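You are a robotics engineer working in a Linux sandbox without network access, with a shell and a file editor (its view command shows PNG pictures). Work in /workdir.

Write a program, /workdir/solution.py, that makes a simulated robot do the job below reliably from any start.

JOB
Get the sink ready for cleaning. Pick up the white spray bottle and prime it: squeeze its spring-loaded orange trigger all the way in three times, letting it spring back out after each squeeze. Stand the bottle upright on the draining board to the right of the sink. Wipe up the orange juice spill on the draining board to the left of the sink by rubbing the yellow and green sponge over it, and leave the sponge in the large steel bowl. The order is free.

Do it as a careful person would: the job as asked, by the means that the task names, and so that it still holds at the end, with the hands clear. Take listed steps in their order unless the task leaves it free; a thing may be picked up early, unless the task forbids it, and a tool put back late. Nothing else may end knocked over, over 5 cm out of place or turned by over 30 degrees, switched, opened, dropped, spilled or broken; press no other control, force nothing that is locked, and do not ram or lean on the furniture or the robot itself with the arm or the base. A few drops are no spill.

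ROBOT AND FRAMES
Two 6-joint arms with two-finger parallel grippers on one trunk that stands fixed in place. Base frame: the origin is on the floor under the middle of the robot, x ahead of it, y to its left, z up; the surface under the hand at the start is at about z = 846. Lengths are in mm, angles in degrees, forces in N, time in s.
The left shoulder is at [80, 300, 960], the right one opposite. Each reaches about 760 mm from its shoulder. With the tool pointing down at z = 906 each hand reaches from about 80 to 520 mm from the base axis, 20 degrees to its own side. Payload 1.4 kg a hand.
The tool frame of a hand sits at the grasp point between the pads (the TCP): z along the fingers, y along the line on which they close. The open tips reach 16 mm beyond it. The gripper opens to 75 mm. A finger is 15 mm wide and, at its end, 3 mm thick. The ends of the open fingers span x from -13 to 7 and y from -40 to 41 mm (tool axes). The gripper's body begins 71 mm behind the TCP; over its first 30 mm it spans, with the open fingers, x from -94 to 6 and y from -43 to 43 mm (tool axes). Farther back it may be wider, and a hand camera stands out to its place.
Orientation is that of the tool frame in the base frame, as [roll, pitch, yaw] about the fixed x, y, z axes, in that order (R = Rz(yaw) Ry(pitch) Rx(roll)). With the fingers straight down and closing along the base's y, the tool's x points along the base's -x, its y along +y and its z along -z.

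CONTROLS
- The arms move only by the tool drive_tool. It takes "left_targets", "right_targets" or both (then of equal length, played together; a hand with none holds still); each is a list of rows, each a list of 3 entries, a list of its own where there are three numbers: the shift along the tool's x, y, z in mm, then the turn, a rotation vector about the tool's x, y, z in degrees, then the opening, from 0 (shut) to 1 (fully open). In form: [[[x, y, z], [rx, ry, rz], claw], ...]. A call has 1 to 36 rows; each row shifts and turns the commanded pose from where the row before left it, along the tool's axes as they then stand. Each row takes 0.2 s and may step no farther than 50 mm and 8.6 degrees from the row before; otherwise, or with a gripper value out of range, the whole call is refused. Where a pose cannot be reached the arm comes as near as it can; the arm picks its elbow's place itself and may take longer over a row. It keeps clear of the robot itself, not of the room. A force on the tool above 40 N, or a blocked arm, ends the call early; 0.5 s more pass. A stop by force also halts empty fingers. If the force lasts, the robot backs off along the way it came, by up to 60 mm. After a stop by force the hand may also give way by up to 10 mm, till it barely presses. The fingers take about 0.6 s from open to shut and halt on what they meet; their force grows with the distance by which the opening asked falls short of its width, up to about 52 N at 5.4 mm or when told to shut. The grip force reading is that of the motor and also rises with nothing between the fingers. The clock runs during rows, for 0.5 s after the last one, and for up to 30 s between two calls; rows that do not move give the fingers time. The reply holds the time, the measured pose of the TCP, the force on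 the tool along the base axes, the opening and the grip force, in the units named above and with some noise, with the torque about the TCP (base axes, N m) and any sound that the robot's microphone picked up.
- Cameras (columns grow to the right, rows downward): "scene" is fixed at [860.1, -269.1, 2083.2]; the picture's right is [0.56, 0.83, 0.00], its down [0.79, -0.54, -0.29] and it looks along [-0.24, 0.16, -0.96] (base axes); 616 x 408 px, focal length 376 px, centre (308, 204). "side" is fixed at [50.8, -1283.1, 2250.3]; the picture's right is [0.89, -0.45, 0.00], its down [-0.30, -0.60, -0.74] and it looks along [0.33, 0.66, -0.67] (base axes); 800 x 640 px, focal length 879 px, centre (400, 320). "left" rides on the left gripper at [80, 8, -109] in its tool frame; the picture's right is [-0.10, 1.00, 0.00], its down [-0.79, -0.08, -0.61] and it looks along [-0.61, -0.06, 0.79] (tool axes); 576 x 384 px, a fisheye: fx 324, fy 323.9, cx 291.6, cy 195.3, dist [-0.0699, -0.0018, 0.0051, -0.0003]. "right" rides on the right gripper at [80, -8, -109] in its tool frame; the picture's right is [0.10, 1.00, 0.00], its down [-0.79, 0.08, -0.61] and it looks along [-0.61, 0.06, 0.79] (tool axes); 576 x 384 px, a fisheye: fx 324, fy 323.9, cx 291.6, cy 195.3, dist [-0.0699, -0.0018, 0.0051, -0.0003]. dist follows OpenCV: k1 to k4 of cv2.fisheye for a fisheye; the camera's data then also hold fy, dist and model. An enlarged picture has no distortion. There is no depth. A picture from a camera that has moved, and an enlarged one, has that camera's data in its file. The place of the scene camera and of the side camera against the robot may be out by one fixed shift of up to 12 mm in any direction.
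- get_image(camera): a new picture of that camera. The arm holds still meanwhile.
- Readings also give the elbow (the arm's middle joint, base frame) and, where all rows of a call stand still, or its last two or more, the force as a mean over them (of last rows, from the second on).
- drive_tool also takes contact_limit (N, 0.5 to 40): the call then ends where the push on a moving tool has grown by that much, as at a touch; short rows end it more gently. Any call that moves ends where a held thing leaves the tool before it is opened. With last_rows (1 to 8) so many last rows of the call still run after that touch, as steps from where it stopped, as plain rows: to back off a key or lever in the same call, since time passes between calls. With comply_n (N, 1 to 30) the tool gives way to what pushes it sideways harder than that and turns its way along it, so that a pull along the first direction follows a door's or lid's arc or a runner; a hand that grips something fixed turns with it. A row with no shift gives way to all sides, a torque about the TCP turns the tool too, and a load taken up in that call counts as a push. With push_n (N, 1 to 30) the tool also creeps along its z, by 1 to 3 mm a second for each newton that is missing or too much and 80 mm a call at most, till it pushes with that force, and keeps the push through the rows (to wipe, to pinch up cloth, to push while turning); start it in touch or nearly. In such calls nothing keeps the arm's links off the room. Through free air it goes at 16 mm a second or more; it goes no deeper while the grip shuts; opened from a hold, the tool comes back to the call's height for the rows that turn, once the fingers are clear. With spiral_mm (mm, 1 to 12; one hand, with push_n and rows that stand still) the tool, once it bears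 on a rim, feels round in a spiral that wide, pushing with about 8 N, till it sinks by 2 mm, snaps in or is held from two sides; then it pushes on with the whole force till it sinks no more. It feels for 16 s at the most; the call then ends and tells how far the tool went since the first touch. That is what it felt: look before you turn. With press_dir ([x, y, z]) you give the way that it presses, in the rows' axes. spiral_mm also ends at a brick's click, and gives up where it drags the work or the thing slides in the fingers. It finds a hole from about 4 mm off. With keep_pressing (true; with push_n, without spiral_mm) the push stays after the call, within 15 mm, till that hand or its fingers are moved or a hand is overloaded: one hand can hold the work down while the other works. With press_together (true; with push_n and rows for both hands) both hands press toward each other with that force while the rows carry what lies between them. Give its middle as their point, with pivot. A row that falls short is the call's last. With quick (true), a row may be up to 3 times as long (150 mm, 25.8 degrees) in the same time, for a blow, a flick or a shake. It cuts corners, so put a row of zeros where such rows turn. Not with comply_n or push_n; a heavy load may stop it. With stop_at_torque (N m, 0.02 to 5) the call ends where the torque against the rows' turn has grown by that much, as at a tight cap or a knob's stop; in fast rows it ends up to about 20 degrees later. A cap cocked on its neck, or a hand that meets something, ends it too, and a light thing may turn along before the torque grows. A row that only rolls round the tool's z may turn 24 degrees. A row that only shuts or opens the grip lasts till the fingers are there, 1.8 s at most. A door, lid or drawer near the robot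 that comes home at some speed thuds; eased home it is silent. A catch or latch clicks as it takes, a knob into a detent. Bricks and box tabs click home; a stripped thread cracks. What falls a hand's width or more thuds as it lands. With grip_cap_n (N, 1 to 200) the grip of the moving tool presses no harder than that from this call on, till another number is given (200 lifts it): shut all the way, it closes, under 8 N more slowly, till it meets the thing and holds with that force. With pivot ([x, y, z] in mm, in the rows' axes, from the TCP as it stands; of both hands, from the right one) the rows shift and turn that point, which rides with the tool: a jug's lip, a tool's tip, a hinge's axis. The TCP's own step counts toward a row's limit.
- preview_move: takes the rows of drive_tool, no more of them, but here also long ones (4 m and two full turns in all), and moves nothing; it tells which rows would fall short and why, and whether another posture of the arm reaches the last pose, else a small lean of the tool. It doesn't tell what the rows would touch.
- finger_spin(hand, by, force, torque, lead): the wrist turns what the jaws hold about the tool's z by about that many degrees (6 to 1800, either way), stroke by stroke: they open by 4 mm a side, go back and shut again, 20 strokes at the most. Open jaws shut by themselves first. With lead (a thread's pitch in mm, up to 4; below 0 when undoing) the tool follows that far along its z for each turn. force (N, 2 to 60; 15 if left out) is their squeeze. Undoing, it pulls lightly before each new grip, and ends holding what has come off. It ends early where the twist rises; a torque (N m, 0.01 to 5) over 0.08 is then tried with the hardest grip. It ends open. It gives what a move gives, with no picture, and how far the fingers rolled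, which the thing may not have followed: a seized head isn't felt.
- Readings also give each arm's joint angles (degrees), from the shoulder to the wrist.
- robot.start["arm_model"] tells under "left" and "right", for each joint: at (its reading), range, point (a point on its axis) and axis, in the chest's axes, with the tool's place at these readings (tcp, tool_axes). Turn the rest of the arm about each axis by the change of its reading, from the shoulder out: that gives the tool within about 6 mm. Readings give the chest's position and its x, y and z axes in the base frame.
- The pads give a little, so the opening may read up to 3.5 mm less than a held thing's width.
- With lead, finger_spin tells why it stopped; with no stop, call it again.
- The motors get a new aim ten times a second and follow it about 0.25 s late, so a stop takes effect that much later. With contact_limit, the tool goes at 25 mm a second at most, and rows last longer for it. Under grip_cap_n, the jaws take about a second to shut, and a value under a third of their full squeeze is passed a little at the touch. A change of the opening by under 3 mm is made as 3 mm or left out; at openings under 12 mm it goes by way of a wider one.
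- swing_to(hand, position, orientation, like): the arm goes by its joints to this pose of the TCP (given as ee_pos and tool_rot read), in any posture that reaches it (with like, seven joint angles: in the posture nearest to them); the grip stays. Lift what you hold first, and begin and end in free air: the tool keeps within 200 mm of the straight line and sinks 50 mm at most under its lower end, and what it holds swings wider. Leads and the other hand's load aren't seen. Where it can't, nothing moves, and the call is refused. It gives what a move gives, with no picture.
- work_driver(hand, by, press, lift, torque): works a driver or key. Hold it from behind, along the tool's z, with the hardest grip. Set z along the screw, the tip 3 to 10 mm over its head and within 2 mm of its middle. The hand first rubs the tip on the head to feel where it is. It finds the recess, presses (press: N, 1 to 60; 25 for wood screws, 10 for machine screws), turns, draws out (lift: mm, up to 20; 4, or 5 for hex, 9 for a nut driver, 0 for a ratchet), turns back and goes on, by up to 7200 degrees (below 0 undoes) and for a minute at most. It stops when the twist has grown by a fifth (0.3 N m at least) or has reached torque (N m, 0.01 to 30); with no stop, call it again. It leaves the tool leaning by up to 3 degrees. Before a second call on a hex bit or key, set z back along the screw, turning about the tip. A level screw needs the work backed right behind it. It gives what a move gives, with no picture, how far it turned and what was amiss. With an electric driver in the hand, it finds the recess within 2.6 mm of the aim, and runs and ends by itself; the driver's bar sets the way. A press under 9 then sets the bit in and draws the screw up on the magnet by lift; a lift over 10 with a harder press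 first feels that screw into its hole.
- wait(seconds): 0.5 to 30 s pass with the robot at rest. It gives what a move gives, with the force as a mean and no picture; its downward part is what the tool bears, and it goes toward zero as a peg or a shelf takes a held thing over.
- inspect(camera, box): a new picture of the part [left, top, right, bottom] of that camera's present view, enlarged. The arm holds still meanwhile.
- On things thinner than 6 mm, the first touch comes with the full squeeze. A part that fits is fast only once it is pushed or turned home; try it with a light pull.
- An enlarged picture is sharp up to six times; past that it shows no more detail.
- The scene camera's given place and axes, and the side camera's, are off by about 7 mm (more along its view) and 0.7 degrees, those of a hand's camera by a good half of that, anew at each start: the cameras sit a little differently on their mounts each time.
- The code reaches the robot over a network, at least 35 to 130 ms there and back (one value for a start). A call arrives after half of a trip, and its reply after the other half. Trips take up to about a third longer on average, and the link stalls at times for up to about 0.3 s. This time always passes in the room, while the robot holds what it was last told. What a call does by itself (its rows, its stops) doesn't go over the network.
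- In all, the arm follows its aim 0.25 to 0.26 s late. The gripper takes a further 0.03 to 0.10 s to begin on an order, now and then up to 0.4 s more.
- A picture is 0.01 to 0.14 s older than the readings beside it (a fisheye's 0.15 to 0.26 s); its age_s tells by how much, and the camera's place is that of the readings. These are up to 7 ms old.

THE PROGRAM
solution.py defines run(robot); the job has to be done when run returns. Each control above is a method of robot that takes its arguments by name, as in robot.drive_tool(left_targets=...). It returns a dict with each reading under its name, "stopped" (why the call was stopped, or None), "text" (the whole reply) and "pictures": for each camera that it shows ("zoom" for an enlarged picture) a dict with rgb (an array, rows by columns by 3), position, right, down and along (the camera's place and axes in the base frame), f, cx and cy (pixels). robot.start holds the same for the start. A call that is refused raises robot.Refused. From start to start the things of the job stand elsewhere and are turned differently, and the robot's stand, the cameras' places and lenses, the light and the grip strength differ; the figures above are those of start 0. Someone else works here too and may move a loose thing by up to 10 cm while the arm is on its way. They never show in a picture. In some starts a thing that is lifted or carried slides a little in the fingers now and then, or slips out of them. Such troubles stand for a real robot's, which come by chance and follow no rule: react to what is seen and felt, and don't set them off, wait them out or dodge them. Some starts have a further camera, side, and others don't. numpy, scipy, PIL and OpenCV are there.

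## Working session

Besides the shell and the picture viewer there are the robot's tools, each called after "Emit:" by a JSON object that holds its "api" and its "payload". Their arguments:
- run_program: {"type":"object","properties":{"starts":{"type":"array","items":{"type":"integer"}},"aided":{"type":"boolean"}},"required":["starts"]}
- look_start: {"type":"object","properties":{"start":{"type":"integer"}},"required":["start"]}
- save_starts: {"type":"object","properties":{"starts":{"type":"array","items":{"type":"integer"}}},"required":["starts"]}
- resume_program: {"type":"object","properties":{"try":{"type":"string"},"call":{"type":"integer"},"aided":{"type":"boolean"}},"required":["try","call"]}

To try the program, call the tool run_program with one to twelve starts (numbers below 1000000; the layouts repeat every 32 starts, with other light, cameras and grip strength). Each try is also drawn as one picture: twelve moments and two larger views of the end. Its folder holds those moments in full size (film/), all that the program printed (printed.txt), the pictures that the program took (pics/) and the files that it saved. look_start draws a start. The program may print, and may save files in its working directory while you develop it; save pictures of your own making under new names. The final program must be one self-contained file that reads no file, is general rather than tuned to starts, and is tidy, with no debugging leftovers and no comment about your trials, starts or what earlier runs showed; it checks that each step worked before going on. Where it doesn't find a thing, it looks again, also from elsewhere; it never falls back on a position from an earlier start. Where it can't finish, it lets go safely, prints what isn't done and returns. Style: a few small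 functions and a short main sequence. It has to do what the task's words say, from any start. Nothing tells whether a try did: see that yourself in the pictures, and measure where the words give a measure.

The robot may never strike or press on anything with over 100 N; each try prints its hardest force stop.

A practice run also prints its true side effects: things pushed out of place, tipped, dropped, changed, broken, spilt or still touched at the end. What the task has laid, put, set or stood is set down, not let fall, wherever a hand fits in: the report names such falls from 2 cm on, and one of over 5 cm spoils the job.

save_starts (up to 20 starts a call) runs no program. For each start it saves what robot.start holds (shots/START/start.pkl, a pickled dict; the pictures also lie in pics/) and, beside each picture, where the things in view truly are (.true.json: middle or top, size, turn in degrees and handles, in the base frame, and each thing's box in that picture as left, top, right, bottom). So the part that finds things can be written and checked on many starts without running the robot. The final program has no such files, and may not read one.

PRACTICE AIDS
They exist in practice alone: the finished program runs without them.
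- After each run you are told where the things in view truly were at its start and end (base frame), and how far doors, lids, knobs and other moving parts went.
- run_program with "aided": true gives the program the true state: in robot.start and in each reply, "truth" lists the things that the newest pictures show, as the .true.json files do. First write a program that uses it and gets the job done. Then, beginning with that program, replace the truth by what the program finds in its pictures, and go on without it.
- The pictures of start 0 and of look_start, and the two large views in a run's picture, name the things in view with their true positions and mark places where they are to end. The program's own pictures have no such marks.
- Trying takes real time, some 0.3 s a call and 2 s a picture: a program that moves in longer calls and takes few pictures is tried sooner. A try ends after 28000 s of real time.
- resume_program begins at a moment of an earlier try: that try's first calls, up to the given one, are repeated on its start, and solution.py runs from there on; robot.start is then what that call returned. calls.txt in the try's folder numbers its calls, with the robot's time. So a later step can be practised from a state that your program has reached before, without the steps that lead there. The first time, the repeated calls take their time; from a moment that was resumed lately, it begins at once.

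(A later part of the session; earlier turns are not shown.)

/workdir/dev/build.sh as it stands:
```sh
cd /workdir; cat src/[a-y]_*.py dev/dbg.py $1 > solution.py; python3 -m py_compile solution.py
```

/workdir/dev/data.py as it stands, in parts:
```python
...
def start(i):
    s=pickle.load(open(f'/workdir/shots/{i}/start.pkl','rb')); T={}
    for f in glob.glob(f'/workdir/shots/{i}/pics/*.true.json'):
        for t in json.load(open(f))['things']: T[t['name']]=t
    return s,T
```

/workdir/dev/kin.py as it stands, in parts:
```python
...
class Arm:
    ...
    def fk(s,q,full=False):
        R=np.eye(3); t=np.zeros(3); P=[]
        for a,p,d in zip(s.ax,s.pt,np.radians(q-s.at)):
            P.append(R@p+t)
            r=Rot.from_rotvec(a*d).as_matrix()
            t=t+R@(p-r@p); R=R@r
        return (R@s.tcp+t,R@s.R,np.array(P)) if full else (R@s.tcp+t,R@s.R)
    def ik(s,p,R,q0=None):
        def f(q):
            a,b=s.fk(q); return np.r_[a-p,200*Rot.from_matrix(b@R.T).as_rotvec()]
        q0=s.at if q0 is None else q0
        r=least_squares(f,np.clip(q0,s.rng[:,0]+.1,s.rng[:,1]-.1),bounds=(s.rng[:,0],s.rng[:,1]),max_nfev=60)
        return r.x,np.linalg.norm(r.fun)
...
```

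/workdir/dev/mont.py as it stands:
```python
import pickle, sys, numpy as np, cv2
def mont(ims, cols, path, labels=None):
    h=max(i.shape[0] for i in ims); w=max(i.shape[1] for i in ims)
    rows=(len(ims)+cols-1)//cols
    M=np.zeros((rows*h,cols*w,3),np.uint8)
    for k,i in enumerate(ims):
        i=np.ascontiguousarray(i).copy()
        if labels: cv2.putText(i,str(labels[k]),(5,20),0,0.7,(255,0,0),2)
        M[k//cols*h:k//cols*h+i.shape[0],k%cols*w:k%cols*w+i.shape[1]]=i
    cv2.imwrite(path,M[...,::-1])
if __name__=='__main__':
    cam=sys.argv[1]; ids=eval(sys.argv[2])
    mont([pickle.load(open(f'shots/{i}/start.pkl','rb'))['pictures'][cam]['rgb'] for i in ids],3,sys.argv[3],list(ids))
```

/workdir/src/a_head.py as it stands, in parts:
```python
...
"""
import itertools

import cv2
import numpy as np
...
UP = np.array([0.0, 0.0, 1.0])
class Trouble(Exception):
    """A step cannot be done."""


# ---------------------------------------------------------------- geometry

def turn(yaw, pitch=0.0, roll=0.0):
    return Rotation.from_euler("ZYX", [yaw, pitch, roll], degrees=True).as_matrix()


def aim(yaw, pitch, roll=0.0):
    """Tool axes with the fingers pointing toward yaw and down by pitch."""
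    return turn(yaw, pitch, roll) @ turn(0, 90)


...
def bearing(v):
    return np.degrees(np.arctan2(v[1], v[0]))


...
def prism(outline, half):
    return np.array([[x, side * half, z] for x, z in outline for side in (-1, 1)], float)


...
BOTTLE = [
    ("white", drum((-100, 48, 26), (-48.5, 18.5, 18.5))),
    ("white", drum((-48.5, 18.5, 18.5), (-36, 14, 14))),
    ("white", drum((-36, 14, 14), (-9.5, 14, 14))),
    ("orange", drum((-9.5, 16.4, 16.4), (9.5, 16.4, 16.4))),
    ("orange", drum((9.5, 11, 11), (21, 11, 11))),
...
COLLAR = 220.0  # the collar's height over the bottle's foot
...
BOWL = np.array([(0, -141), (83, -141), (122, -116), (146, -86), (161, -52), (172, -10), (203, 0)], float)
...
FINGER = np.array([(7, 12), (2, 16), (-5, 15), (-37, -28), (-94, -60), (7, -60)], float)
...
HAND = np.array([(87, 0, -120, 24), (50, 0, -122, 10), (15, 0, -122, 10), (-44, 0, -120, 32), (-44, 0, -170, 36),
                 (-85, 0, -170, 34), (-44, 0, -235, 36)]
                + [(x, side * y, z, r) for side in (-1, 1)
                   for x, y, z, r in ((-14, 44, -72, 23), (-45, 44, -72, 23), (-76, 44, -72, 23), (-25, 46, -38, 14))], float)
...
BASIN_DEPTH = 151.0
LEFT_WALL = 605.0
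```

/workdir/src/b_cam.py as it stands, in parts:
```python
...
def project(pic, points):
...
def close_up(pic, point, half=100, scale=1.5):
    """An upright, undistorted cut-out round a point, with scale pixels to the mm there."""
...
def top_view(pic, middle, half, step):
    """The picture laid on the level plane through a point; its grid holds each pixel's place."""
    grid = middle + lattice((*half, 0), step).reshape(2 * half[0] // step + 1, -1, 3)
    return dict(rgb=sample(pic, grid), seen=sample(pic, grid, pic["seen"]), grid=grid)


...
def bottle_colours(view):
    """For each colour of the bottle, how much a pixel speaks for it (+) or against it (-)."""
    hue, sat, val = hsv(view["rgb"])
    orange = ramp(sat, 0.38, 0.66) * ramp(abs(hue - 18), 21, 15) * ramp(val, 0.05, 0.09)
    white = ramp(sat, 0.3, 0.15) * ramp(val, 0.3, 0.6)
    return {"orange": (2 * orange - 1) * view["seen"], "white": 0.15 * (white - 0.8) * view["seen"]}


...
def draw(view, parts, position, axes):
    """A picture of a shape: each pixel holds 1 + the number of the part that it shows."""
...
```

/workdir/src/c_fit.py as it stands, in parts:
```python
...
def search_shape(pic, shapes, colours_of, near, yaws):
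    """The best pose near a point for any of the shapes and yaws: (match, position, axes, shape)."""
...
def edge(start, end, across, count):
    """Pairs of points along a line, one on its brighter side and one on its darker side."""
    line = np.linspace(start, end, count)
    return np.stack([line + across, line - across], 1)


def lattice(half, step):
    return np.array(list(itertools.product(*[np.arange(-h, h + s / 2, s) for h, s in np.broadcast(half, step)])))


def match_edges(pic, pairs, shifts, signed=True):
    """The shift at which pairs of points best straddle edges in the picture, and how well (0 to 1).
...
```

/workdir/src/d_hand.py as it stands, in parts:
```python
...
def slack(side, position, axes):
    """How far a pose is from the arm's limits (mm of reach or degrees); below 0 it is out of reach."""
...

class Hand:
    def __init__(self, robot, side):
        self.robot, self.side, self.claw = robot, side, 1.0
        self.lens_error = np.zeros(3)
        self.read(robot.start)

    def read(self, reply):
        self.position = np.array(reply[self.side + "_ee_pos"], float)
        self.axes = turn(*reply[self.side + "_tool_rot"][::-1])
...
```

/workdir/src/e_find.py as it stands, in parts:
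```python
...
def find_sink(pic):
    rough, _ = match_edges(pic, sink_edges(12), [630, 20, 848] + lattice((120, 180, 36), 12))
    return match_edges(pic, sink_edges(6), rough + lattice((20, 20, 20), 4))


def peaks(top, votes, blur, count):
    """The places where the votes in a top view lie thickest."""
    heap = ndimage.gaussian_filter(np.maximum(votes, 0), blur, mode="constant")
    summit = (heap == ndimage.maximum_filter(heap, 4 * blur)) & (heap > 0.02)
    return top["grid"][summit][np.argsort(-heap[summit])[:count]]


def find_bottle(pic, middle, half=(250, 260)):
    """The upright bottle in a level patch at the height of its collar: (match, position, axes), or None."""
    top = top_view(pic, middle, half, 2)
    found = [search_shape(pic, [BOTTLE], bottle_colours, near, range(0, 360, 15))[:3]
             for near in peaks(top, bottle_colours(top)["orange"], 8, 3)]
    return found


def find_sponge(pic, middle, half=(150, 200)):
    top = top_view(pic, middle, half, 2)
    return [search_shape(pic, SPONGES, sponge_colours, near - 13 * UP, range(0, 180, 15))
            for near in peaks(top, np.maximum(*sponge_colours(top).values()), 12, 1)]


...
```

View /workdir/dev/m.png

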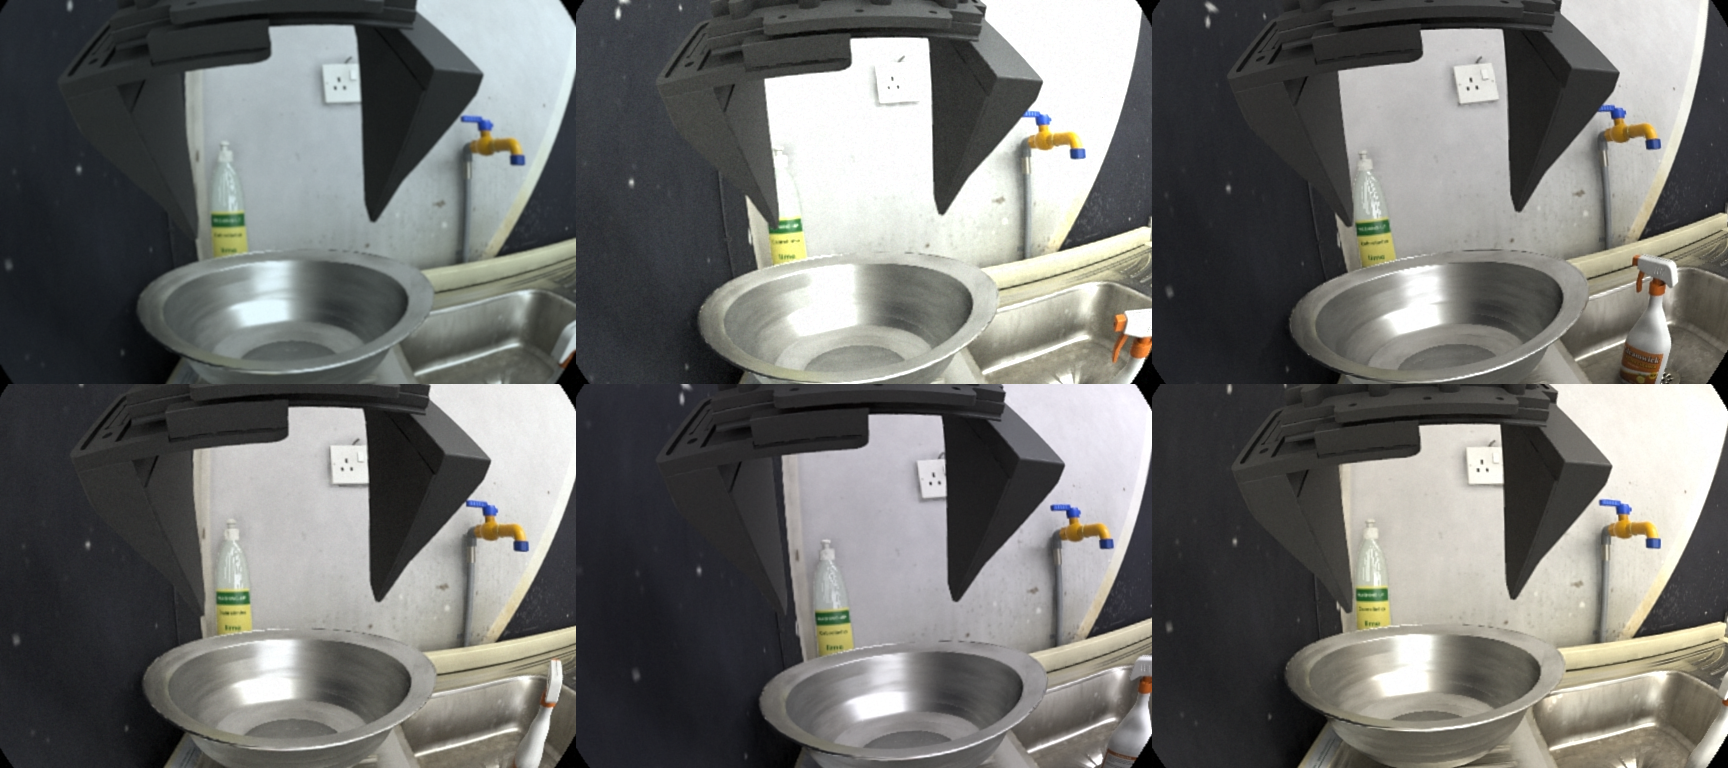

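View /workdir/dev/m1.png

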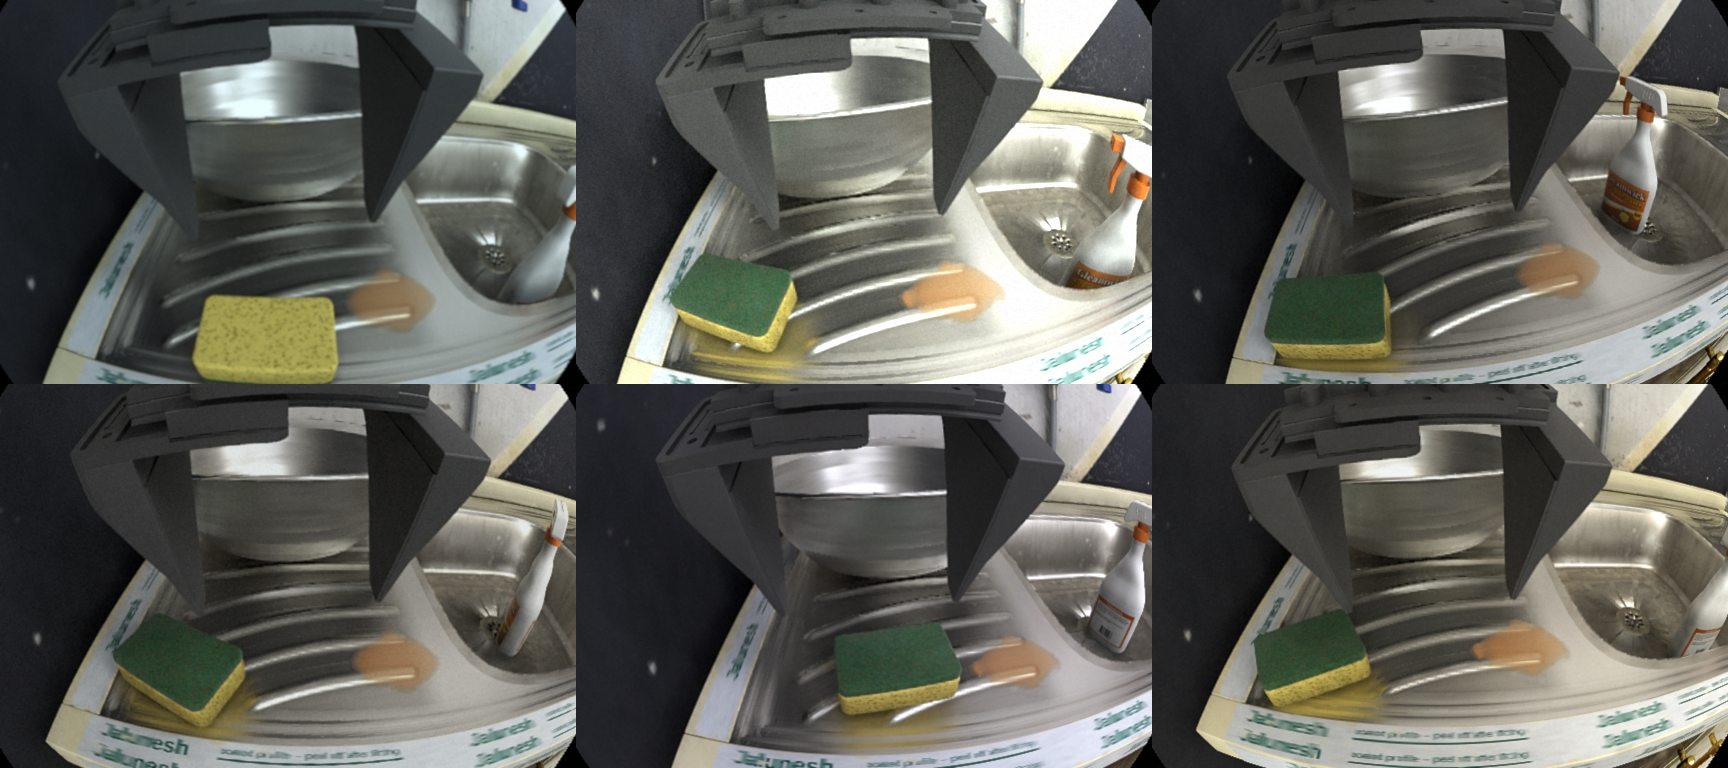

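```bash
cd /workdir; python3 - <<'E'
s=open('src/d_hand.py').read()
a=s.index('class Hand:')
s=s[:a]+'''def between(start, end, share):
    swing = Rotation.from_matrix(start[1].T @ end[1]).as_rotvec()
    return start[0] + share * (end[0] - start[0]), start[1] @ Rotation.from_rotvec(share * swing).as_matrix()


def legs(start, end, length, angle):
    """Poses along the straight way to a pose, no farther apart than a length and an angle."""
    swing = np.degrees(Rotation.from_matrix(start[1].T @ end[1]).magnitude())
    count = int(max(np.linalg.norm(end[0] - start[0]) / length, swing / angle)) + 1
    return [between(start, end, (k + 1) / count) for k in range(count)]


def backed(pose, back=0.0, up=0.0):
    return pose[0] - back * pose[1][:, 2] + up * UP, pose[1]


class Hand:
    """An arm with its gripper. A pose is a position and the tool's axes.

    The joints are soft, so the command is kept ahead of the wanted pose by a lead that makes up for the sag.
    """

    def __init__(self, robot, side):
        self.robot, self.side, self.claw = robot, side, 1.0
        self.lens_error = np.zeros(3)
        self.read(robot.start)
        self.command = self.pose
        self.relax()

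    def relax(self):
        self.lead = np.zeros(3), np.eye(3)

    def read(self, reply):
        self.position = np.array(reply[self.side + "_ee_pos"], float)
        self.axes = turn(*reply[self.side + "_tool_rot"][::-1])
        self.pose = self.position, self.axes
        self.width = reply[self.side + "_gripper_width"]
        self.reply = reply

    def drive(self, rows, **options):
        for first in range(0, len(rows), 36):
            self.read(self.robot.drive_tool(**{self.side + "_targets": rows[first:first + 36]}, **options))
            if self.reply["stopped"]:
                self.command = self.pose
                raise Stopped(f"the {self.side} hand was stopped: {self.reply['stopped']}")

    def pause(self, rows=1, **options):
        self.drive([[[0, 0, 0], [0, 0, 0], self.claw]] * rows, **options)

    def go(self, *poses, step=35.0):
        """Straight lines through poses, with step mm to a row."""
        rows = []
        for position, axes in poses:
            for ahead in legs(self.command, (position + self.lead[0], self.lead[1] @ axes), step, step / 5):
                shift = (ahead[0] - self.command[0]) @ self.command[1]
                swing = Rotation.from_matrix(self.command[1].T @ ahead[1]).as_rotvec(degrees=True)
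                rows.append([shift.tolist(), swing.tolist(), self.claw])
                self.command = ahead
        self.drive(rows)

    def correct(self, pose):
        """Add to the lead what the hand falls short of a pose; tells how far that is."""
        miss = pose[0] - self.position
        self.lead = self.lead[0] + miss, pose[1] @ self.axes.T @ self.lead[1]
        if np.linalg.norm(self.lead[0]) > 150:
            raise Stopped(f"the {self.side} hand is held back")
        return np.linalg.norm(miss)

    def steer(self, pose, within=2.0, tries=4, step=20.0):
        """Go to a pose and work off what friction and load leave."""
        for _ in range(tries):
            self.go(pose, step=step)
            if np.linalg.norm(pose[0] - self.position) < within:
                break
            self.correct(pose)

    def carry(self, *poses):
        """Take a load through poses in short legs, as its sag changes on the way."""
        for pose in poses:
            for ahead in legs(self.pose, pose, 70, 20)[:-1]:
                self.go(ahead, step=15)
                self.correct(ahead)
            self.steer(pose, within=6, tries=6, step=15)

    def grip(self, claw, force=200):
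        self.claw = claw
        self.pause(2, grip_cap_n=force)
        return self.width

    def look(self):
        """A picture from the hand's camera, with the hand itself marked as hiding the view."""
        self.pause()
        pic = picture(self.robot, self.side)
        pic["position"] = pic["position"] + self.axes @ self.lens_error
        hull = [prism([(7, -68), (7, -90), (-94, -90), (-94, -68)], 60)]
        for side in (-1, 1):
            inner = np.insert(FINGER, 1, side * (self.width / 2 - 1), axis=1)
            hull.append(np.vstack([inner, inner + np.outer(10 - 0.33 * FINGER[:, 1], [0, side, 0])]))
        for part in hull:
            dense = np.linspace(part[:, None], part[None], 6).reshape(-1, 3)
            cv2.fillConvexPoly(pic["seen"], cv2.convexHull(np.int32(project(pic, self.position + dense @ self.axes.T))), 0)
        return pic

    def calibrate(self):
        """Find from the open fingertips how the camera sits on its mount."""
        self.pause()
        pic = picture(self.robot, self.side)
        pairs = np.vstack([line for s in (-1, 1) for line in (
            edge([-8, 37.5 * s, 12], [-33, 37.5 * s, -23], [0, -s, 0], 15),
            edge([4, 40.5 * s, 6], [4, 50.5 * s, -23], [0, s, 0], 15),
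            edge([-3, 38 * s, 14], [-1, 40 * s, 12], [1, 0, 1.5], 5))])
        shifts = lattice((8, 8), 0.4) @ np.array([[0, 1, 0], [0.83, 0, 0.56]]) @ self.axes.T
        shift, score = match_edges(pic, self.position + pairs @ self.axes.T, shifts)
        if score > 0.35:
            self.lens_error = -shift @ self.axes


def clearance(site, pose):
    """The least gap between the hand and the bowl, the wall or the top of the sink."""
    balls = pose[0] + HAND[:, :3] @ pose[1].T
    off = balls - site.bowl
    wall = np.linspace(BOWL[:-1], BOWL[1:], 8).reshape(-1, 2)
    to_bowl = np.hypot(np.hypot(off[:, :1], off[:, 1:2]) - wall[:, 0], off[:, 2:] - wall[:, 1]).min(1)
    return min(np.min([to_bowl, site.sink[1] + LEFT_WALL - balls[:, 1], balls[:, 2] - site.sink[2]], 0) - HAND[:, 3])


def leeway(site, hand, *poses):
    return min(min(slack(hand.side, *pose), clearance(site, pose)) for pose in poses)


def park(hand):
    hand.relax()
    hand.go((np.array([280, 300 if hand.side == "left" else -300, 1040]), aim(0, 60)))
'''
open('src/d_hand.py','w').write(s)
s=open('src/a_head.py').read()
s=s.replace('''    """A step cannot be done."""
''','''    """A step cannot be done."""


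class Stopped(Trouble):
    """An arm did not get where it was sent."""
''').replace("import itertools\n","import itertools\nfrom types import SimpleNamespace\n")
open('src/a_head.py','w').write(s)
s=open('src/e_find.py').read()
a=s.index('def find_bottle'); b=s.index('def find_sponge')
s=s[:a]+'''def find_bottle(pic, middle, half=(250, 260)):
    """The upright bottle in a level patch at the height of its collar: its match and its pose."""
    top = top_view(pic, middle, half, 2)
    found = [search_shape(pic, [BOTTLE], bottle_colours, near, range(0, 360, 15))
             for near in peaks(top, bottle_colours(top)["orange"] * top["seen"], 8, 3)]
    found = [(score, (position, axes)) for score, position, axes, _ in found if abs(position[2] - middle[2]) < 50]
    return max(found, key=lambda one: one[0], default=(0, None))


'''+s[b:]
open('src/e_find.py','w').write(s)
E
cat > src/f_bottle.py <<'E'


# ---------------------------------------------------------------- the bottle

HEAD = np.array([0.0, 0.0, 36.0])  # where the holding hand grips, in the bottle's axes
PINCH = np.array([16.0, 3.0, -14.0])  # where the other hand closes on trigger and collar
SPRAY_YAW = 36.0  # where the nozzle points while priming: across the basin, away from both arms


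def yaw_of(pose):
    return bearing(pose[1][:, 0])


def head_pose(bottle, grip):
    """The hand's pose on the bottle's head; a grip is a hand, its yaw against the nozzle and its pitch."""
    return bottle[0] + HEAD, aim(yaw_of(bottle) + grip[1], grip[2])


def pinch_pose(bottle):
    return bottle[0] + turn(yaw_of(bottle)) @ PINCH, aim(yaw_of(bottle) - 90, 6)


def survey_bottle(site):
    """Look into the basin, from one place after another, till the bottle is found."""
    middle = site.sink + (COLLAR - BASIN_DEPTH) * UP
    for hand, place, yaw in ((site.right, (-200, -130, 200), 32), (site.left, (-200, 110, 220), -28)):
        hand.go((site.sink + place, aim(yaw, 56)))
        score, bottle = find_bottle(hand.look(), middle)
        dbg_fit(hand, "survey", score, bottle)
        if score > 250:
            return bottle
        park(hand)
    raise Trouble("no upright bottle is seen in the basin")


def sight_bottle(hand, bottle):
    """The bottle's pose as this hand sees it now."""
    pic = hand.look()
    score, position, axes, _ = search_shape(pic, [BOTTLE], bottle_colours, bottle[0], yaw_of(bottle) + np.array([-12, 0, 12]))
    dbg_fit(hand, "sight", score, (position, axes))
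    if score < 100 or np.linalg.norm(position - bottle[0]) > 45:
        raise Trouble("the bottle is not where it was")
    return position, axes


def plan_grip(site, bottle, stage):
    """The grip from which the nozzle can be turned closest to the priming direction, and that yaw."""
    plans = []
    for hand, end, skew, pitch in itertools.product((site.right, site.left), (0, 180), (0, -12, 12, -24, 24), (30, 20, 40)):
        pose = head_pose(bottle, (hand, end + skew, pitch))
        room = leeway(site, hand, pose, backed(pose, 80), backed(pose, 0, 30))
        if room < 8:
            continue
        for yaw in SPRAY_YAW + np.arange(-180, 180, 5):
            pose = head_pose((stage, turn(yaw)), (hand, end, pitch))
            if leeway(site, hand, pose, backed(pose, 80), backed(pose, 0, 30)) > 14:
                final = hand is site.right and end == 0
                cost = abs(yaw - SPRAY_YAW) + 100 * (not final) + 0.4 * abs(skew) + 0.2 * abs(pitch - 30) - 0.3 * min(room, 25)
                plans.append((cost, (hand, end + skew, pitch), yaw))
    if not plans:
        raise Trouble("the bottle is out of reach")
    return min(plans, key=lambda plan: plan[0])[1:]


def take_bottle(site, bottle, grip):
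    """Close a hand on the flat sides of the head."""
    hand = grip[0]
    for other in (site.left, site.right):
        if other is not hand:
            park(other)
    pose = head_pose(bottle, grip)
    hand.go(backed(pose, 80, 70), backed(pose, 80))
    for back in (40, 0):
        bottle = sight_bottle(hand, bottle)
        hand.steer(backed(head_pose(bottle, grip), back), within=4)
    hand.steer(head_pose(sight_bottle(hand, bottle), grip), tries=2)
    hand.grip(0, 12)
    if not 18 < hand.grip(0) < 29:
        raise Trouble("the fingers did not close on the bottle's head")


def stand_bottle(hand, pose):
    """Lower the hand to where the bottle stands, give its weight to the surface and let go."""
    hand.carry(backed(pose, 0, 15))
    hand.relax()
    hand.go(backed(pose, 0, -3), step=8)
    hand.pause(2)
    if abs(hand.position[2] - pose[0][2]) > 25:
        raise Trouble("the bottle does not stand at the expected height")
    hand.go((hand.position, pose[1]), step=8)
    hand.grip(1)
    hand.go(backed(hand.pose, 80), backed(hand.pose, 80, 70), step=25)


def fetch_bottle(site):
    """Get the bottle into the right hand, nozzle ahead, turning it round in the basin first if need be."""
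    stage = site.sink + [-90, -30, COLLAR - BASIN_DEPTH]
    for _ in range(6):
        bottle = survey_bottle(site)
        grip, yaw = plan_grip(site, bottle, stage)
        hand, end = grip[0], 180 * round(grip[1] / 180)
        print("plan", hand.side, grip[1:], yaw)
        take_bottle(site, bottle, grip)
        goal = np.r_[stage[:2], hand.position[2]], aim(yaw + end, grip[2])
        hand.carry(backed(hand.pose, 0, 30), backed(goal, 0, 30))
        if hand is site.right and end == 0:
            return goal
        stand_bottle(hand, goal)
        park(hand)
    raise Trouble("the bottle could not be turned round")


def prime(site, bottle):
    """Squeeze the trigger against the collar with the left hand, three times."""
    hand = site.left
    pose = pinch_pose(bottle)
    hand.go(backed(pose, 110, 80), backed(pose, 110, 10))
    for back in (55, 25, 0):
        bottle = sight_bottle(hand, bottle)
        hand.steer(backed(pinch_pose(bottle), back), within=3, tries=3)
    dbg_pinch(site, bottle)
    for _ in range(3):
        hand.grip(0, 35)
        hand.pause(3)
        dbg_pinch(site, bottle)
        hand.grip(1)
        hand.pause(2)
        dbg_pinch(site, bottle)
    hand.go(backed(hand.pose, 100), backed(hand.pose, 100, 80), step=25)
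    park(hand)


def bottle_job(site):
    hand = site.right
    low = fetch_bottle(site)
    hand.carry(backed(low, 0, 70))
    prime(site, (hand.position - HEAD, turn(SPRAY_YAW)))
    goal = site.sink + [-90, -380, COLLAR] + HEAD, turn(5 - SPRAY_YAW) @ low[1]
    hand.carry(backed(low, 0, BASIN_DEPTH + 45), backed(goal, 0, 45))
    stand_bottle(hand, goal)
    park(hand)
E
cat > dev/dbg.py <<'E'

# ---- development logging
import pickle, time as _time
np.set_printoptions(precision=1,suppress=True,linewidth=170)
_out=open('dbg.txt','w')
def print(*a,**k):
    _out.write(' '.join(str(x) for x in a)+'\n'); _out.flush()
_log=open('log.pkl','wb')
def note(tag,**k):
    pickle.dump((tag,k),_log); _log.flush()
def _eul(A): return Rotation.from_matrix(A@turn(0,-90)).as_euler('ZYX',degrees=True)
TRUTH={}
def _truth(r):
    for t in r.get('truth',[]): TRUTH[t['name']]=t
_drive=Hand.drive
def _d(self,rows,**o):
    try: _drive(self,rows,**o)
    finally:
        r=self.reply; _truth(r)
        extra=[l for l in r['text'].split('\n') if not l.startswith(('left_','right_','time','chest','left joints allow','right joints allow'))]
        if len(rows)>1 or extra or any(rows[0][0]): print(f"  {self.side[0]} t{r['time']:.1f} n{len(rows)} p{self.position} e{_eul(self.axes)} lag{self.command[0]-self.position} {_eul(self.command[1])-_eul(self.axes)} w{self.width} g{r[self.side+'_gripper_force']} f{np.array(r[self.side+'_ft_force'])}",o or '',extra or '')
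Hand.drive=_d
_picture=picture
def picture(robot,camera):
    r=robot.get_image(camera=camera); _truth(r)
    pic=_picture(SimpleNamespace(get_image=lambda camera:r),camera); return pic
_look=Hand.look
def _l(self):
    self.pic=_look(self); return self.pic
Hand.look=_l
def overlay(view,parts,P,A):
    c=draw(view,parts,P,A); im=view['rgb'].copy(); im[view['seen']<.5]//=2; im[cv2.morphologyEx(c,cv2.MORPH_GRADIENT,np.ones((2,2)))>0]=[255,0,255]; return im
def dbg_fit(hand,tag,score,pose,parts=None):
    if pose is None: print(tag,hand.side,'none'); note(tag,pic=hand.pic,im=hand.pic['rgb'][::-1,::-1],hp=hand.pose); return
    P,A=pose; t=TRUTH.get('sponge' if parts else 'spray bottle',{})
    print(tag,hand.side,'score',round(score),P,'yaw',bearing(A[:,0]).round(1),'in tool',(P-hand.position)@hand.axes,'truth',t.get('centre'),t.get('yaw'),t.get('tilt'))
    note(tag,pic=hand.pic,im=overlay(close_up(hand.pic,P,80,2),parts or BOTTLE,P,A),P=P,A=A,hp=hand.pose,score=score)
def dbg_zoom(robot,p,tag,h=70):
    for cam in('side','scene'):
        if cam in robot.start['pictures']:
            pic=robot.start['pictures'][cam]; u,v=project(pic,p); k=h*pic['f']/np.linalg.norm(p-pic['position'])*1.3
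            try: r=robot.inspect(camera=cam,box=[int(u-k),int(v-k),int(u+k),int(v+k)]); note(tag,im=r['pictures']['zoom']['rgb'])
            except Exception as e: print('zoom',e)
            break
def dbg_pinch(site,bottle):
    if 'truth' not in site.robot.start: return
    pic=site.left.look(); print('trigger',TRUTH.get('spray bottle trigger',{}).get('now'),site.left.width,TRUTH.get('spray bottle'))
    note('pinch',pic=pic,im=close_up(pic,bottle[0],80,2)['rgb'],hp=site.left.pose,P=bottle[0],A=bottle[1])
E
cat > dev/e5.py <<'E'
def run(robot):
    site=SimpleNamespace(robot=robot,left=Hand(robot,'left'),right=Hand(robot,'right'))
    L,R=site.left,site.right
    L.go((L.position+[-60,0,25],L.axes)); park(L)
    R.go((R.position+[-20,0,60],R.axes)); park(R)
    pic=picture(robot,'scene'); site.sink,sc=find_sink(pic); site.sink[2]=848
    note('scene',pic=pic,sink=site.sink); print('sink',site.sink,sc,TRUTH.get('right draining board'))
    site.bowl=site.sink+[70,421,144]
    L.go((site.sink+[-260,400,350],aim(5,55))); L.calibrate(); note('bowl',pic=L.look(),hp=L.pose,im=L.pic['rgb'][::-1,::-1])
    L.go((site.sink+[-250,400,150],aim(5,80))); note('sponge',pic=L.look(),hp=L.pose,im=L.pic['rgb'][::-1,::-1])
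    park(L); R.calibrate(); print('lens',L.lens_error,R.lens_error)
    try: bottle_job(site)
    except Trouble as e: print('TROUBLE',e)
E
cat > dev/ims.py <<'E'
import sys,pickle,glob,cv2; sys.path.insert(0,'/workdir/dev')
from mont import mont
def load(d):
    out=[]
    with open(d+'/log.pkl','rb') as f:
        while True:
            try: out.append(pickle.load(f))
            except EOFError: return out
if __name__=='__main__':
    ds=[sorted(glob.glob('/workdir/runs/*'))[-1]] if sys.argv[1]=='last' else sorted(glob.glob('/workdir/runs/'+sys.argv[1]))
    L=[]
    for d in ds:
        M=[(d.split('start')[-1]+' '+t,k) for t,k in load(d) if 'im' in k]
        if len(sys.argv)>2 and sys.argv[2]:
            M=[m for m in M if any(w in m[0] for w in sys.argv[2][1:].split(','))] if sys.argv[2][0]==':' else [M[i] for i in eval(sys.argv[2],{'n':len(M)})]
        L+=M
    S=int(sys.argv[3]) if len(sys.argv)>3 else 250
    ims=[cv2.resize(k['im'],None,fx=S/max(k['im'].shape),fy=S/max(k['im'].shape),interpolation=cv2.INTER_AREA) for t,k in L]
    mont(ims,min(len(ims),1500//S),'/workdir/dev/m.png',[t for t,k in L]); print(ds,len(L))
E
sed -i 's/0,0.7,(255,0,0),2/0,0.5,(255,0,0),1/' dev/mont.py; sh dev/build.sh dev/e5.py && echo ok
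```

```text
ok
```

Emit:
{"api": "run_program", "payload": {"starts": [10], "aided": true}}

```text
start 10: the program ran to its end; ended at 58 s after 41 calls; force stops 0; side effects: spray is still touched; sponge was laid on the spill, not wiped over it; picture: runs/008_start10/film.png
truly, at the start (base frame, mm): spray bottle middle [583.0, -5.0, 832.0], turned -139.0 degrees; spray bottle trigger middle [611.0, 18.0, 922.0], turned to -0.0 degrees (shut 0.0, open 20.0); right draining board top [605.0, -385.0, 846.0], turned -90.0 degrees; sponge middle [398.0, 461.0, 863.0]; large steel bowl middle [675.0, 421.0, 919.0], turned -90.0 degrees; black cupboard door middle [321.0, 281.0, 473.0], turned to 0.0 degrees (shut 0.0, open 92.0); white cupboard door middle [321.0, -261.0, 473.0], turned to 0.0 degrees (shut 0.0, open 110.0); stop cock middle [203.0, 602.0, 1160.0], turned to 90.0 degrees (shut 0.0, open 90.0)
truly, at the end (base frame, mm): spray bottle middle [565.0, -14.0, 835.0], turned -139.0 degrees; spray bottle trigger middle [599.0, 15.0, 921.0], turned to -0.0 degrees (shut 0.0, open 20.0); right draining board top [605.0, -385.0, 846.0], turned -90.0 degrees; sponge middle [398.0, 461.0, 863.0]; large steel bowl middle [675.0, 421.0, 919.0], turned -90.0 degrees; stop cock middle [203.0, 602.0, 1160.0], turned to 90.0 degrees (shut 0.0, open 90.0); tap lever middle [865.0, -12.0, 1234.0], turned to 0.0 degrees (shut 0.0, open 90.0)
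truly, parts that move: spray bottle trigger turns from 0 (shut) to 20 (open) degrees: -0 at the start, -0 to -0 on the way, -0 at the end; black cupboard door turns from 0 (shut) to 92 (open) degrees: 0 at the start, 0 to 0 on the way, 0 at the end; white cupboard door turns from 0 (shut) to 110 (open) degrees: 0 at the start, 0 to 0 on the way, 0 at the end; stop cock turns from 0 (shut) to 90 (open) degrees: 90 at the start, 90 to 90 on the way, 90 at the end; tap lever turns from 0 (shut) to 90 (open) degrees: 0 at the start, 0 to 0 on the way, 0 at the end
```

```bash
cd /workdir; cut -c1-330 runs/008_start10/dbg.txt; python3 dev/ims.py last
```

```text
  l t1.0 n2 p[342.6 303.5 909. ] e[45.  89.3 45. ] lag[-3.9 -0.4  1.7] [6.3 0.1 6.3] w75.0 g0.1 f[5.5 0.5 1.5]  
  l t2.6 n5 p[ 279.5  300.3 1041. ] e[ 0.1 59.7  0.2] lag[ 0.5 -0.3 -1. ] [-0.1  0.3 -0.2] w75.0 g0.1 f[1.2 0.7 1.6]  
  r t3.5 n2 p[ 376.1 -302.4  938.8] e[-134.9   89.4 -135. ] lag[ 1.7 -0.3  5.5] [71.5  0.1 71.6] w75.0 g0.0 f[ 1.4 -0.4 -1.9]  
  r t5.3 n5 p[ 281.5 -299.8 1041. ] e[-0.3 59.6 -0.2] lag[-1.5 -0.2 -1. ] [0.3 0.4 0.2] w75.0 g0.1 f[ 3.2 -0.1  2.8]  
sink [606.   8. 848.] 0.9079883 {'name': 'right draining board', 'top': [605.0, -385.0, 846.0], 'size': [250.0, 440.0], 'yaw': -90.0}
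  l t7.8 n6 p[ 337.9  396.6 1179.3] e[ 4.9 55.1  0.3] lag[ 8.1 11.4 18.7] [ 0.1 -0.1 -0.3] w75.0 g0.1 f[-0.1 -1.5 -1.4]  ['left hand out of reach, approached as far as the arm can: row 6 (row 6: joint 4 at its end (1 is at the shoulder); short by 24.0 mm and 1.0 degrees)']
  l t11.2 n6 p[349.4 396.  985.1] e[ 5.1 79.2  0.5] lag[ 6.6 12.  12.9] [-0.1  0.8 -0.5] w75.0 g0.1 f[-4.5 -1.7 -1.3]  
  l t13.4 n4 p[ 271.1  287.6 1019.8] e[-1.6 60.4 -0.9] lag[ 8.9 12.4 20.2] [ 1.6 -0.4  0.9] w75.0 g0.0 f[0.4 1.9 2. ]  
lens [-5.   1.2 -3.4] [ 0.7 -1.2  0.4]
  r t16.2 n7 p[ 403.9 -125.2 1045.1] e[31.6 56.4  0.3] lag[2.1 3.2 2.9] [ 0.4 -0.4 -0.3] w75.0 g0.1 f[-1.9 -0.9 -0.4]  
survey right score 487 [601.7  -3.6 905.5] yaw 37.5 in tool [-116.1   -0.5  244.6] truth [583.0, -5.0, 832.0] -139.0 0
plan right (0, 30) 36.0
  r t33.7 n8 p[547.6 -43.7 990. ] e[37.4 29.5  0.1] lag[-0.9 -2.  -8.5] [ 0.1  0.5 -0.1] w75.0 g0.0 f[3.3 0.7 2.6]  
sight right score 621 [593.9   3.4 912.9] yaw 38.4 in tool [34.3  9.5 94.9] truth [583.0, -5.0, 832.0] -139.0 0
  r t37.6 n2 p[563.9 -19.7 973.9] e[38.3 29.7 -0.1] lag[ 2.9  1.5 -5. ] [0.1 0.3 0.1] w75.0 g0.2 f[-6.6 -4.4 -1.1]  
  r t38.3 n1 p[566.9 -18.7 965.5] e[38.6 30.3  0.2] lag[ 2.7  2.1 -1.5] [-0.   0.  -0.2] w75.0 g0.0 f[-9.3 -4.5 -1.9]  
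sight right score 706 [590.9   5.  914.6] yaw 39.6 in tool [28.5  2.9 54.5] truth [583.0, -5.0, 832.0] -139.0 0
  r t41.7 n2 p[594.8   3.  951.6] e[39.1 29.5  0.1] lag[-1.   3.6 -5.9] [0.6 0.8 0. ] w75.0 g0.0 f[-8.  -5.4 -1.1]  
  r t42.5 n1 p[591.2   5.7 950.4] e[39.7 30.3 -0. ] lag[-1.3  2.9 -5.7] [0.5 0.5 0. ] w75.0 g0.1 f[-4.2 -3.3 -0.1]  
sight right score 834 [588.7   6.3 915.5] yaw 39.6 in tool [31.   2.  16.3] truth [583.0, -5.0, 832.0] -139.0 0
  r t46.0 n1 p[589.1   9.  950.7] e[40.  30.3 -0. ] lag[-1.4  0.8 -5.2] [0.2 0.5 0. ] w75.0 g0.1 f[0.4 0.3 0.2]  
  r t46.8 n1 p[588.3   7.7 945.9] e[39.9 30.3  0. ] lag[-1.  -0.6  0.4] [-0.1  0.2  0. ] w75.0 g0.0 f[ 0.6  0.8 -0.5]  
  r t51.3 n2 p[589.    6.9 945.8] e[39.4 30.4  0.1] lag[-1.7  0.2  0.5] [ 0.3  0.1 -0.1] w24.2 g12.1 f[1.8 1.7 0.3] {'grip_cap_n': 12} 
  r t52.3 n2 p[588.8   6.9 945.6] e[39.6 30.4  0.5] lag[-1.5  0.2  0.7] [ 0.1  0.1 -0.5] w23.9 g48.6 f[-2.8 -0.7 -0.7] {'grip_cap_n': 200} 
  r t53.2 n2 p[582.    3.3 948.1] e[40.  33.9  1.3] lag[ 5.8  3.  27.9] [-0.5 -3.3 -0.8] w23.9 g48.4 f[ 2.4  1.4 -4.9]  
  r t54.2 n2 p[579.    0.2 949.3] e[40.  35.6  1.6] lag[15.6  9.7 54.2] [-0.8 -8.5 -1.9] w23.9 g48.0 f[-1.2 -1.1 -8.1]  
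  r t55.1 n2 p[582.3   3.  955.7] e[39.8 34.3  1.2] lag[22.1 13.6 74.1] [ -0.8 -12.4  -2.5] w23.9 g48.5 f[ 4.4  1.7 -7.5]  
  r t56.1 n2 p[589.9   6.5 966.1] e[39.4 31.5  0.6] lag[21.  14.  83.6] [ -0.3 -13.5  -2.5] w23.9 g48.1 f[ 4.   2.9 -8.3]  
  r t57.0 n1 p[590.2   8.3 969.2] e[39.7 31.2  0.8] lag[19.6 12.6 90. ] [ -0.4 -14.3  -2.9] w23.9 g48.2 f[ -0.6   0.4 -11.9]  
  r t58.3 n1 p[581.3   1.6 947.3] e[39.9 35.5  1.6] lag[0. 0. 0.] [0. 0. 0.] w23.7 g47.1 f[-1.5 -0.2 -1.3]  ['stops so far: 1', 'stopped in row 1 (right hand): the arm was blocked; the commanded pose is now the measured one']
TROUBLE the right hand was stopped: stopped in row 1 (right hand): the arm was blocked; the commanded pose is now the measured one
['/workdir/runs/008_start10'] 6
```

```bash
cd /workdir; cat > dev/stiff.py <<'E'
import sys; sys.path.insert(0,'/workdir/dev')
import numpy as np
from kin import Arm,aim,Rot
np.set_printoptions(precision=2,suppress=True,linewidth=150)
A=Arm('right')
def jac(q):
    p,R=A.fk(q); J=np.zeros((6,6))
    for k in range(6):
        d=np.zeros(6); d[k]=.01; p2,R2=A.fk(q+d); J[:,k]=np.r_[(p2-p)/1000,Rot.from_matrix(R2@R.T).as_rotvec()]/np.radians(.01)
    return J
if __name__=='__main__':
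  D=[((582,3.3,948.1),(40,33.9,1.3),(5.8,3,27.9),(-.5,-3.3,-.8)),((579,.2,949.3),(40,35.6,1.6),(15.6,9.7,54.2),(-.8,-8.5,-1.9)),((582.3,3,955.7),(39.8,34.3,1.2),(22.1,13.6,74.1),(-.8,-12.4,-2.5)),
  ((589.9,6.5,966.1),(39.4,31.5,.6),(21,14,83.6),(-.3,-13.5,-2.5)),((590.2,8.3,969.2),(39.7,31.2,.8),(19.6,12.6,90),(-.4,-14.3,-2.9))]
  for p,e,l,le in D:
    q,_=A.ik(np.array(p),aim(*e)); qc,_=A.ik(np.add(p,l),aim(*np.add(e,le)),q)
    tau=jac(q)[2]
    print(q,qc-q,'lever',tau,'deg/m',(qc-q)/np.where(abs(tau)>.01,tau,np.nan))
E
python3 dev/stiff.py
```

```text
[27.81 38.28 76.42  9.8  79.9  -5.57] [ 0.01 -1.5  -1.56 -0.32  0.05  0.06] lever [-0.   -0.58 -0.42 -0.17 -0.01  0.  ] deg/m [  nan  2.57  3.73  1.86 -3.87   nan]
[27.72 38.26 75.   12.96 80.04 -5.62] [ 0.07 -2.39 -2.29 -3.99 -0.19  0.07] lever [-0.   -0.58 -0.42 -0.17 -0.01  0.  ] deg/m [  nan  4.13  5.51 23.93 12.82   nan]
[27.84 38.2  74.53 12.15 80.13 -5.61] [ 0.03 -2.73 -3.   -6.88 -0.46  0.11] lever [ 0.   -0.58 -0.42 -0.17 -0.01  0.  ] deg/m [  nan  4.69  7.14 40.31 33.57   nan]
[27.78 38.13 74.26  9.63 80.11 -5.53] [ 0.   -2.93 -3.54 -7.22 -0.87  0.09] lever [ 0.   -0.59 -0.43 -0.18 -0.01  0.  ] deg/m [  nan  4.96  8.27 40.35 67.18   nan]
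[27.85 38.16 73.72  9.87 79.87 -5.41] [-0.04 -3.75 -2.95 -7.82 -0.87 -0.08] lever [ 0.   -0.59 -0.43 -0.18 -0.01  0.  ] deg/m [  nan  6.33  6.86 43.54 66.12   nan]
```

View /workdir/dev/m.png

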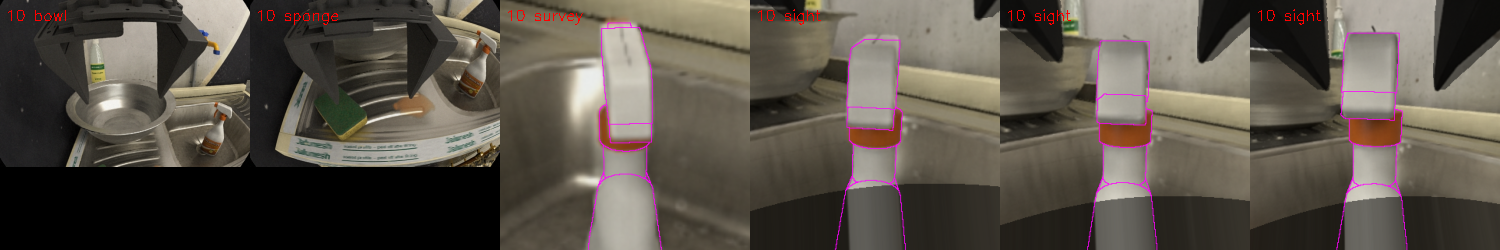

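```bash
cd /workdir; cat > dev/e6.py <<'E'
def run(robot):
    R=Hand(robot,'right'); R.go((R.position+[-20,0,60],R.axes)); R.grip(0)
    for x,pitch,roll in ((400,45,90),(530,80,0),(730,35,90)):
        print('TEST',x,pitch)
        p=np.array([x,-380,865.]); A=aim(-8,pitch,roll)
        R.go((p+[-20,0,90],A),(p,A)); q0=np.array(R.reply['right_joint angles'])
        try:
            for d in range(30,150,8):
                R.go((p-UP*d,A),step=15); print('    dq',np.array(R.reply['right_joint angles'])-q0)
        except Trouble as e: print(e)
        R.go((p+[-20,0,90],A))
E
sh dev/build.sh dev/e6.py
```

```text
(no output)
```

Emit:
{"api": "run_program", "payload": {"starts": [10]}}

```text
start 10: the program ran to its end; ended at 40 s after 33 calls; force stops 1, the hardest at 40 N; side effects: sponge was laid on the spill, not wiped over it; picture: runs/009_start10/film.png
truly, at the start (base frame, mm): spray bottle middle [583.0, -5.0, 832.0], turned -139.0 degrees; spray bottle trigger middle [611.0, 18.0, 922.0], turned to -0.0 degrees (shut 0.0, open 20.0); right draining board top [605.0, -385.0, 846.0], turned -90.0 degrees; sponge middle [398.0, 461.0, 863.0]; large steel bowl middle [675.0, 421.0, 919.0], turned -90.0 degrees; black cupboard door middle [321.0, 281.0, 473.0], turned to 0.0 degrees (shut 0.0, open 92.0); white cupboard door middle [321.0, -261.0, 473.0], turned to 0.0 degrees (shut 0.0, open 110.0); stop cock middle [203.0, 602.0, 1160.0], turned to 90.0 degrees (shut 0.0, open 90.0)
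truly, at the end (base frame, mm): spray bottle middle [583.0, -5.0, 832.0], turned -139.0 degrees; spray bottle trigger middle [611.0, 18.0, 922.0], turned to -0.0 degrees (shut 0.0, open 20.0); right draining board top [605.0, -385.0, 846.0], turned -90.0 degrees; sponge middle [398.0, 461.0, 863.0]; large steel bowl middle [675.0, 421.0, 919.0], turned -90.0 degrees; black cupboard door middle [321.0, 281.0, 473.0], turned to 0.0 degrees (shut 0.0, open 92.0); stop cock middle [203.0, 602.0, 1160.0], turned to 90.0 degrees (shut 0.0, open 90.0)
truly, parts that move: spray bottle trigger turns from 0 (shut) to 20 (open) degrees: -0 at the start, -0 to -0 on the way, -0 at the end; black cupboard door turns from 0 (shut) to 92 (open) degrees: 0 at the start, 0 to 0 on the way, 0 at the end; white cupboard door turns from 0 (shut) to 110 (open) degrees: 0 at the start, 0 to 0 on the way, 0 at the end; stop cock turns from 0 (shut) to 90 (open) degrees: 90 at the start, 90 to 90 on the way, 90 at the end
```

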